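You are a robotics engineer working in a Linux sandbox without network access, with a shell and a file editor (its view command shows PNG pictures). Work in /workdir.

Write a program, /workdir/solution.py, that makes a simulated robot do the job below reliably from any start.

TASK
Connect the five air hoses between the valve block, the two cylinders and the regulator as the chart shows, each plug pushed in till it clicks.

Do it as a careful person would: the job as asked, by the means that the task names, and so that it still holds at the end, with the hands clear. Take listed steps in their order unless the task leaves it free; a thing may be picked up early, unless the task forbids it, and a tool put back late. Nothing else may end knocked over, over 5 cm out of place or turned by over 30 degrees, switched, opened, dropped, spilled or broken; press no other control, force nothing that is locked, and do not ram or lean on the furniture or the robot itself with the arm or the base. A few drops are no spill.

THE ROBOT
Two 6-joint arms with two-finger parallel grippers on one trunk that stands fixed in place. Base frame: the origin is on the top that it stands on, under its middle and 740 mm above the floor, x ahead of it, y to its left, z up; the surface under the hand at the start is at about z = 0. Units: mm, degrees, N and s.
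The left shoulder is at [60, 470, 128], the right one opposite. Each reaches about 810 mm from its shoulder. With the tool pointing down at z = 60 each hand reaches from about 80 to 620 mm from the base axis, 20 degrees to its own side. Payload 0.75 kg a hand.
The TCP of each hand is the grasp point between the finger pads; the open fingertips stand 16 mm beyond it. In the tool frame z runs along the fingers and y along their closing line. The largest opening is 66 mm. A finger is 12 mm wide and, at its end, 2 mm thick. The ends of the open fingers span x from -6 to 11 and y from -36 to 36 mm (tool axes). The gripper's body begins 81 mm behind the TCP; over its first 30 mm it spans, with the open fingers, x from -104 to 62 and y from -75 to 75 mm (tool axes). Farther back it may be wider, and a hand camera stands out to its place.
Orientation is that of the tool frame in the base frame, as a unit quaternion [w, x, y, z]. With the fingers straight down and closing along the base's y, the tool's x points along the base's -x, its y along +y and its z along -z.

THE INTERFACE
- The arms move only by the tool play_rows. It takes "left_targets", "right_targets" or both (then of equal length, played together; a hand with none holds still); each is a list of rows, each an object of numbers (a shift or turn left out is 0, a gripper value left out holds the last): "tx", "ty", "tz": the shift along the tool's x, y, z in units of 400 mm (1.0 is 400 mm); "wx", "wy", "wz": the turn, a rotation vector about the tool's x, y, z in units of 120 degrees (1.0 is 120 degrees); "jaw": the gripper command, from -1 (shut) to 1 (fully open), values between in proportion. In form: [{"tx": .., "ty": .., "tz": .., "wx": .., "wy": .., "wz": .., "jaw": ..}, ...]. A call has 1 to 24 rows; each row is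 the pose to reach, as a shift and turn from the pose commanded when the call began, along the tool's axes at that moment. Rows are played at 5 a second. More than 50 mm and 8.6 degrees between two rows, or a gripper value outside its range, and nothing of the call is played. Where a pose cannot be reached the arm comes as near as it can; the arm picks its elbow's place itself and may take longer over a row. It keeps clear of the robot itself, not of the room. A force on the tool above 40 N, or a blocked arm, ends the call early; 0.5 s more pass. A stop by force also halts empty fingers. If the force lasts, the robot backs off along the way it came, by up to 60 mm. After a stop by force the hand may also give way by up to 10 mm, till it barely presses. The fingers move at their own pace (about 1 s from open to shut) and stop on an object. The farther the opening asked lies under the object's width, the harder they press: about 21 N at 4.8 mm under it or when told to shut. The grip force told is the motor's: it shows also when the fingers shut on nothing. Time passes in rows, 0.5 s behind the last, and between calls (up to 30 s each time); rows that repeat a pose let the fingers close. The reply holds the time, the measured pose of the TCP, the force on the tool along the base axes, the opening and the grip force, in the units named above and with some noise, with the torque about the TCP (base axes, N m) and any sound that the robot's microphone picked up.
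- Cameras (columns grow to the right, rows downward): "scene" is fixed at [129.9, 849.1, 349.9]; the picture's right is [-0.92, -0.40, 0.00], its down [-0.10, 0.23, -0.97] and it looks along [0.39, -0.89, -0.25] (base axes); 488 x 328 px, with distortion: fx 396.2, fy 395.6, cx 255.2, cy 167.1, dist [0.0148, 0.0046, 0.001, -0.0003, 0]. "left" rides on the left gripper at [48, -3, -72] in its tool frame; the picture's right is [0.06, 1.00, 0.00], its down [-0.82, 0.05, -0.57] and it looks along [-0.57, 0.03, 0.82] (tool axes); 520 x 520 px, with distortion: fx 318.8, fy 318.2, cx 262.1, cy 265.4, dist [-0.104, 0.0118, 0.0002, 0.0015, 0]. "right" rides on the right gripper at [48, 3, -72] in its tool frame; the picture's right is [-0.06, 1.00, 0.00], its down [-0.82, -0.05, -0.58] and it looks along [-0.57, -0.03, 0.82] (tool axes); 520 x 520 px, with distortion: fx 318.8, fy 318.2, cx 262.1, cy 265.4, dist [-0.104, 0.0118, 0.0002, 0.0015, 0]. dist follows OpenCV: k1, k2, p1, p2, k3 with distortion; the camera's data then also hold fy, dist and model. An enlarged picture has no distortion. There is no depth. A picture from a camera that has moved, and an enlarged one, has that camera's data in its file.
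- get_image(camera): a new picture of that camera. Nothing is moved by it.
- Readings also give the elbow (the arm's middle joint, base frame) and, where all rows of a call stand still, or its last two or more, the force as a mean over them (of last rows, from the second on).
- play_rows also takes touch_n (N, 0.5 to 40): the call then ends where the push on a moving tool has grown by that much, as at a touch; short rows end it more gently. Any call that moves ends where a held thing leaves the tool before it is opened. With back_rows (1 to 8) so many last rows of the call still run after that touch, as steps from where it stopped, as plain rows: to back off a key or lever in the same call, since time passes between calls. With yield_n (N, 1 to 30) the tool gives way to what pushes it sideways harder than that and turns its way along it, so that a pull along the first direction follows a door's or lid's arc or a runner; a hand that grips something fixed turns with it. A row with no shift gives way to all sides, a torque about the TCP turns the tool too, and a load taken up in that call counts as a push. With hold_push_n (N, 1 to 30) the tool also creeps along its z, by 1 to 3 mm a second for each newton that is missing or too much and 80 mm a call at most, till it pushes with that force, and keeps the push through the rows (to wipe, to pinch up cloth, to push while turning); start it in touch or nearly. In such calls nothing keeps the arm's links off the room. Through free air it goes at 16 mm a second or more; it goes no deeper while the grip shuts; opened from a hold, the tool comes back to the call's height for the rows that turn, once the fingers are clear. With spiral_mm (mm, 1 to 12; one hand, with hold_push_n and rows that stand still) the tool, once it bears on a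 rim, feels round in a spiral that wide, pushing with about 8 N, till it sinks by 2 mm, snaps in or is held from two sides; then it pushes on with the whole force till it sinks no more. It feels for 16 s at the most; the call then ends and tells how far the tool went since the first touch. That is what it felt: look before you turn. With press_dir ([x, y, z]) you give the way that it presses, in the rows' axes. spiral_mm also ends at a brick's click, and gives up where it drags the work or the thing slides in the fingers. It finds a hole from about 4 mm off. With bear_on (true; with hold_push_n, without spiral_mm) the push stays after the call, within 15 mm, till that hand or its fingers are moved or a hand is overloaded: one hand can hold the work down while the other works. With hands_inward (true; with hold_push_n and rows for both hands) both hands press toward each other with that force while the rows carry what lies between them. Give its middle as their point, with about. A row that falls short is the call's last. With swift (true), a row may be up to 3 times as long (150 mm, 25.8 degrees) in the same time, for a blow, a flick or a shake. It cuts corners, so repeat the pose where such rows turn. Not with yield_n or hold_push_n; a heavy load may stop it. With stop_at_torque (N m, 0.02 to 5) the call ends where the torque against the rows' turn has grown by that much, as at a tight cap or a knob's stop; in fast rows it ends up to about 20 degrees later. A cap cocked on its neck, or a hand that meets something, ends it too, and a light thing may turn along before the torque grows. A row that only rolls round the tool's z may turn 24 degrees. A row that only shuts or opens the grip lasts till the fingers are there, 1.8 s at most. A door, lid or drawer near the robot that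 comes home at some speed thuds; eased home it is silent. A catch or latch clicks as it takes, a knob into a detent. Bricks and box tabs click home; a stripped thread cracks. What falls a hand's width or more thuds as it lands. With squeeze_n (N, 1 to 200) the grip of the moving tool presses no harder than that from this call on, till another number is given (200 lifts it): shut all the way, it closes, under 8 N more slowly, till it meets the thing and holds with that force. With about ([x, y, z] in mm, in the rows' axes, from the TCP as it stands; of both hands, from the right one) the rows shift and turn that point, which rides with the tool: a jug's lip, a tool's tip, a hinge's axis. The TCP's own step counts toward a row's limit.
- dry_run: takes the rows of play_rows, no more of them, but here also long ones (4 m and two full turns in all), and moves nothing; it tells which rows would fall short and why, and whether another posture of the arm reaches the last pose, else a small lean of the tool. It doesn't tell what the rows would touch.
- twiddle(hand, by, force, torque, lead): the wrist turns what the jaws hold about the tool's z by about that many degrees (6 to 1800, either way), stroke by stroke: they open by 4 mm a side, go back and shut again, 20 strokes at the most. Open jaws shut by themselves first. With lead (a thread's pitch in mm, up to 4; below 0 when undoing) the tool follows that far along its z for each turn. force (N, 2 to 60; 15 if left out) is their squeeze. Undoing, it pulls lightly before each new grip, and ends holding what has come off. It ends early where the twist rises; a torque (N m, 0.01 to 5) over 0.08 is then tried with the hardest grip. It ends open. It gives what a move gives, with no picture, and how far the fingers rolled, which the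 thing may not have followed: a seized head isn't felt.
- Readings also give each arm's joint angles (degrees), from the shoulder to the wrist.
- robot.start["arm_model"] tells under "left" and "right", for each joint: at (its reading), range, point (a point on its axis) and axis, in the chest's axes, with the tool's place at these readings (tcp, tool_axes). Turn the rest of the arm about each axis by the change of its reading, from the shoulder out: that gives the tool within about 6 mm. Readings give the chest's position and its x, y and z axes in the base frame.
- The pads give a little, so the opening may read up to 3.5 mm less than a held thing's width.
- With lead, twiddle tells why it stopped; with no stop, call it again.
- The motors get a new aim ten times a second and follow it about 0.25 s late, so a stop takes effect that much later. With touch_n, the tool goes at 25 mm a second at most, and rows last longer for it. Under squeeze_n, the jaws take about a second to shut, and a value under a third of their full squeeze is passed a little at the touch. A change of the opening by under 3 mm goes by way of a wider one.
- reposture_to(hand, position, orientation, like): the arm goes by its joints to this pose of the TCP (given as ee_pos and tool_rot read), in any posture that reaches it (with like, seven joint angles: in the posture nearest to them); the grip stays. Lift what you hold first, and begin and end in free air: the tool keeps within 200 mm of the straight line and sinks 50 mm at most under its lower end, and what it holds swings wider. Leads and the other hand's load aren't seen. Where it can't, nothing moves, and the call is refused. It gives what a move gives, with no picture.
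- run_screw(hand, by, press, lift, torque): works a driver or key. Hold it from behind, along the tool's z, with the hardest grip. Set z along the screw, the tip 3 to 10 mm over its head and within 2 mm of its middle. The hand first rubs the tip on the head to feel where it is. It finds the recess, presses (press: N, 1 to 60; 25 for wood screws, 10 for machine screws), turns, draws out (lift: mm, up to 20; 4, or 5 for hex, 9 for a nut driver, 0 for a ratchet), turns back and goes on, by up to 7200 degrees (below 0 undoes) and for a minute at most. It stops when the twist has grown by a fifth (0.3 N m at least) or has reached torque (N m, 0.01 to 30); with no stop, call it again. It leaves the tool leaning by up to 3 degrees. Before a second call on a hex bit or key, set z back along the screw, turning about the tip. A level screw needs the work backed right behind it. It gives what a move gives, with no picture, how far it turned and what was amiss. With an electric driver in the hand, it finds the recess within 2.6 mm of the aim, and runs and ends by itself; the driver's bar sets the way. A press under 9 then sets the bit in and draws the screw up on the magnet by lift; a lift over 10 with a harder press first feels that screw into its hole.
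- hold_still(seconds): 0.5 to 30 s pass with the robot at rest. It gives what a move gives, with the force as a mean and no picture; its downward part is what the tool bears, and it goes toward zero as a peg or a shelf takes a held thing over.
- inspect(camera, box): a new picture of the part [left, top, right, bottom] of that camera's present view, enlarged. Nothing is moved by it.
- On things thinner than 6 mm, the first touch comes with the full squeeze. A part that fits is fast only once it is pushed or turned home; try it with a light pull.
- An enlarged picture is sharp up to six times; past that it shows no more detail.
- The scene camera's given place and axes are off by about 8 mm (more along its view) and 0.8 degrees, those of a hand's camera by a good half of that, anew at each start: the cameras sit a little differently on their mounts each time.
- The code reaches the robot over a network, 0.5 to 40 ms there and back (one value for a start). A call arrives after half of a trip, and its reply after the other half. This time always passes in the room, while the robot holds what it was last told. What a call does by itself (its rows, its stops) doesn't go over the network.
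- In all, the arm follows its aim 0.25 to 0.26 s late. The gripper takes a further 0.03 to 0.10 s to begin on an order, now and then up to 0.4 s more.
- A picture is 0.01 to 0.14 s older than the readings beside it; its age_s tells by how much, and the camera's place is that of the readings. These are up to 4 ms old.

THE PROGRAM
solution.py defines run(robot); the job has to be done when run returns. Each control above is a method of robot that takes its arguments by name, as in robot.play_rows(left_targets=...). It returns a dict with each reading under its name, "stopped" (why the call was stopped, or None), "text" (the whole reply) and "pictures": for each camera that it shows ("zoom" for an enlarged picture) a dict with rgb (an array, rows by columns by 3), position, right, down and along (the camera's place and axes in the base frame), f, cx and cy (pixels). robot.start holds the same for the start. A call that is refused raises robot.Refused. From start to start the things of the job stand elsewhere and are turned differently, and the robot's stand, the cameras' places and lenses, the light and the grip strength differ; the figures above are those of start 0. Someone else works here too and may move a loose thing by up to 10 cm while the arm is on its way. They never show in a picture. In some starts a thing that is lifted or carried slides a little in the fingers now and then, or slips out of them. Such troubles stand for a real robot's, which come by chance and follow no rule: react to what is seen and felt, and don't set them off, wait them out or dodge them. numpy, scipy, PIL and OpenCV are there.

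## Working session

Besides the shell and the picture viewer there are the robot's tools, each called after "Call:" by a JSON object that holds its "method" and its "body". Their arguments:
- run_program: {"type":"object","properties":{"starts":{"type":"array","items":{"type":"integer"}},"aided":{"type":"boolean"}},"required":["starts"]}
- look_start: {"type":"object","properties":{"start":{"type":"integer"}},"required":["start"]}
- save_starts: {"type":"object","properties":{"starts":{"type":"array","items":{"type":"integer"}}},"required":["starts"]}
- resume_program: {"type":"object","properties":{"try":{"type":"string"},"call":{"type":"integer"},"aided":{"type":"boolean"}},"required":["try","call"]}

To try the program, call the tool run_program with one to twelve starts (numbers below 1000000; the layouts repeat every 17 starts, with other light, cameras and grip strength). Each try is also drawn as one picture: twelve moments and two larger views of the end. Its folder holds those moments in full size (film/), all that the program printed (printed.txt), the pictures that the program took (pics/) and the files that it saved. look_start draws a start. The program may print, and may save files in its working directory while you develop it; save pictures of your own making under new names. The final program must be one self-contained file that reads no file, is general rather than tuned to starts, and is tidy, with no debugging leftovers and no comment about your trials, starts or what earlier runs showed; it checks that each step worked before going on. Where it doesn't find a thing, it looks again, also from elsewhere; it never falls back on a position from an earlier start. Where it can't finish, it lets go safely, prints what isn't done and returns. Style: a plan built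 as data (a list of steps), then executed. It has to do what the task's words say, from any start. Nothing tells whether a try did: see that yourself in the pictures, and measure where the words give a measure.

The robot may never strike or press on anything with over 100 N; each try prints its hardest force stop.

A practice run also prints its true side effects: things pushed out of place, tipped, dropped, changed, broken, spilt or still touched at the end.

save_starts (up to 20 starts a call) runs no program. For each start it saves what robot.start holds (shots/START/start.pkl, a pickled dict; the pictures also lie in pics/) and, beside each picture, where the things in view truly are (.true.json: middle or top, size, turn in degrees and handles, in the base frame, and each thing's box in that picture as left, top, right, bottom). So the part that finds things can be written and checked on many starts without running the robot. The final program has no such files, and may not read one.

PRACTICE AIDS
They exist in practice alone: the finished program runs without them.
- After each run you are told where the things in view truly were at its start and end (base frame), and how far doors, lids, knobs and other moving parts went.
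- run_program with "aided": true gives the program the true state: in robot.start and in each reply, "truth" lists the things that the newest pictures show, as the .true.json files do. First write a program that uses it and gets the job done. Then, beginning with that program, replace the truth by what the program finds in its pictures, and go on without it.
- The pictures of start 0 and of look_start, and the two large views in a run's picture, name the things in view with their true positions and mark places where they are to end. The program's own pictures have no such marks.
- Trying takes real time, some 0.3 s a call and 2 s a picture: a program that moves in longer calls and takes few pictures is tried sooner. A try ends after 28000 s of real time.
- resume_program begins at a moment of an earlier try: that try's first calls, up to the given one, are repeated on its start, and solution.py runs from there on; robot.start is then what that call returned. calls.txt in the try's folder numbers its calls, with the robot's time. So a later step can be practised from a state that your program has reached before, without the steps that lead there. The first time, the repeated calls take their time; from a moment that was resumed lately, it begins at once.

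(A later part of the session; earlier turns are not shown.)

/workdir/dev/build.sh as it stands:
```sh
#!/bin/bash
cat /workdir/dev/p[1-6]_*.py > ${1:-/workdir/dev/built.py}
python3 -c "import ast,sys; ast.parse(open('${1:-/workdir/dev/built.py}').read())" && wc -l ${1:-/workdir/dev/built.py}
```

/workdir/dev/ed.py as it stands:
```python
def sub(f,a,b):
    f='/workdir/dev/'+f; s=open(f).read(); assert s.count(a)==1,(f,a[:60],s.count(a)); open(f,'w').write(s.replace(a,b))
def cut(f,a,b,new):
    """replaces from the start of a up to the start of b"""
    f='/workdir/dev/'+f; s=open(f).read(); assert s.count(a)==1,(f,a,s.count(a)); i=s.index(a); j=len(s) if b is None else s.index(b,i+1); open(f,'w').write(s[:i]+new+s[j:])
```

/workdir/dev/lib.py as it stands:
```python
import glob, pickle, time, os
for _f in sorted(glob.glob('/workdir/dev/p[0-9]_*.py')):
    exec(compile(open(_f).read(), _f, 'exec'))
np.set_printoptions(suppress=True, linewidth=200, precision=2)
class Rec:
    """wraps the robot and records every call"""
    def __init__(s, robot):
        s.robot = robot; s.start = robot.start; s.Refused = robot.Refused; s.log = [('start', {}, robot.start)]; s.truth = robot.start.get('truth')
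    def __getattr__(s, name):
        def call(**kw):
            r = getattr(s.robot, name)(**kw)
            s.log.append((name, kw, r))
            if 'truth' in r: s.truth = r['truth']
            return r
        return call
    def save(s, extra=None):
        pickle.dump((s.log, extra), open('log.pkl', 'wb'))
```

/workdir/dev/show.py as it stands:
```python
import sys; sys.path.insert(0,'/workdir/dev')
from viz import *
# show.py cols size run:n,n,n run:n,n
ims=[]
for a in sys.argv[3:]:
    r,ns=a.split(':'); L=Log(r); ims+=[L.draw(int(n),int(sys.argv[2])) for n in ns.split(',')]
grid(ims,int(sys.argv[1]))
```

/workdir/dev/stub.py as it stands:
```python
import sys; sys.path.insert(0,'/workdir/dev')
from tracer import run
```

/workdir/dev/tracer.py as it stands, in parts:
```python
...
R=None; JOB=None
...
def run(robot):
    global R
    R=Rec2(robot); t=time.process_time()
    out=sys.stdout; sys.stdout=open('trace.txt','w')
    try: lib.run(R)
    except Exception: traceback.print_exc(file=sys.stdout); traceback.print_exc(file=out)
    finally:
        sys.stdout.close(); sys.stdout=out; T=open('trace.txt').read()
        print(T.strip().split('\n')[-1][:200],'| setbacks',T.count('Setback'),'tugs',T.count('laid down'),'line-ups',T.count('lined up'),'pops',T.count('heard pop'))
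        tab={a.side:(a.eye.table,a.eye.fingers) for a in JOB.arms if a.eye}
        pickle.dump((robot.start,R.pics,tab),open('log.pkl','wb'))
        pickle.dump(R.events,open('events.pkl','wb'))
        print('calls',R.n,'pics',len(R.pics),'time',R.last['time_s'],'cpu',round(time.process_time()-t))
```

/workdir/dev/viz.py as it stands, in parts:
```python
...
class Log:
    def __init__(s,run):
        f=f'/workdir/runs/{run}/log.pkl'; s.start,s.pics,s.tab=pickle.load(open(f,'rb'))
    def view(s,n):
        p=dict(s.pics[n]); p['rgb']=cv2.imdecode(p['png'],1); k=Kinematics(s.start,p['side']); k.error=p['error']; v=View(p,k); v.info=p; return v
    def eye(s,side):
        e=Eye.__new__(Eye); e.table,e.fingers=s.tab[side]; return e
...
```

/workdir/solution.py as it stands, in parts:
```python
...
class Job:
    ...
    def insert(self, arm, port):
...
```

View /workdir/v/m.png

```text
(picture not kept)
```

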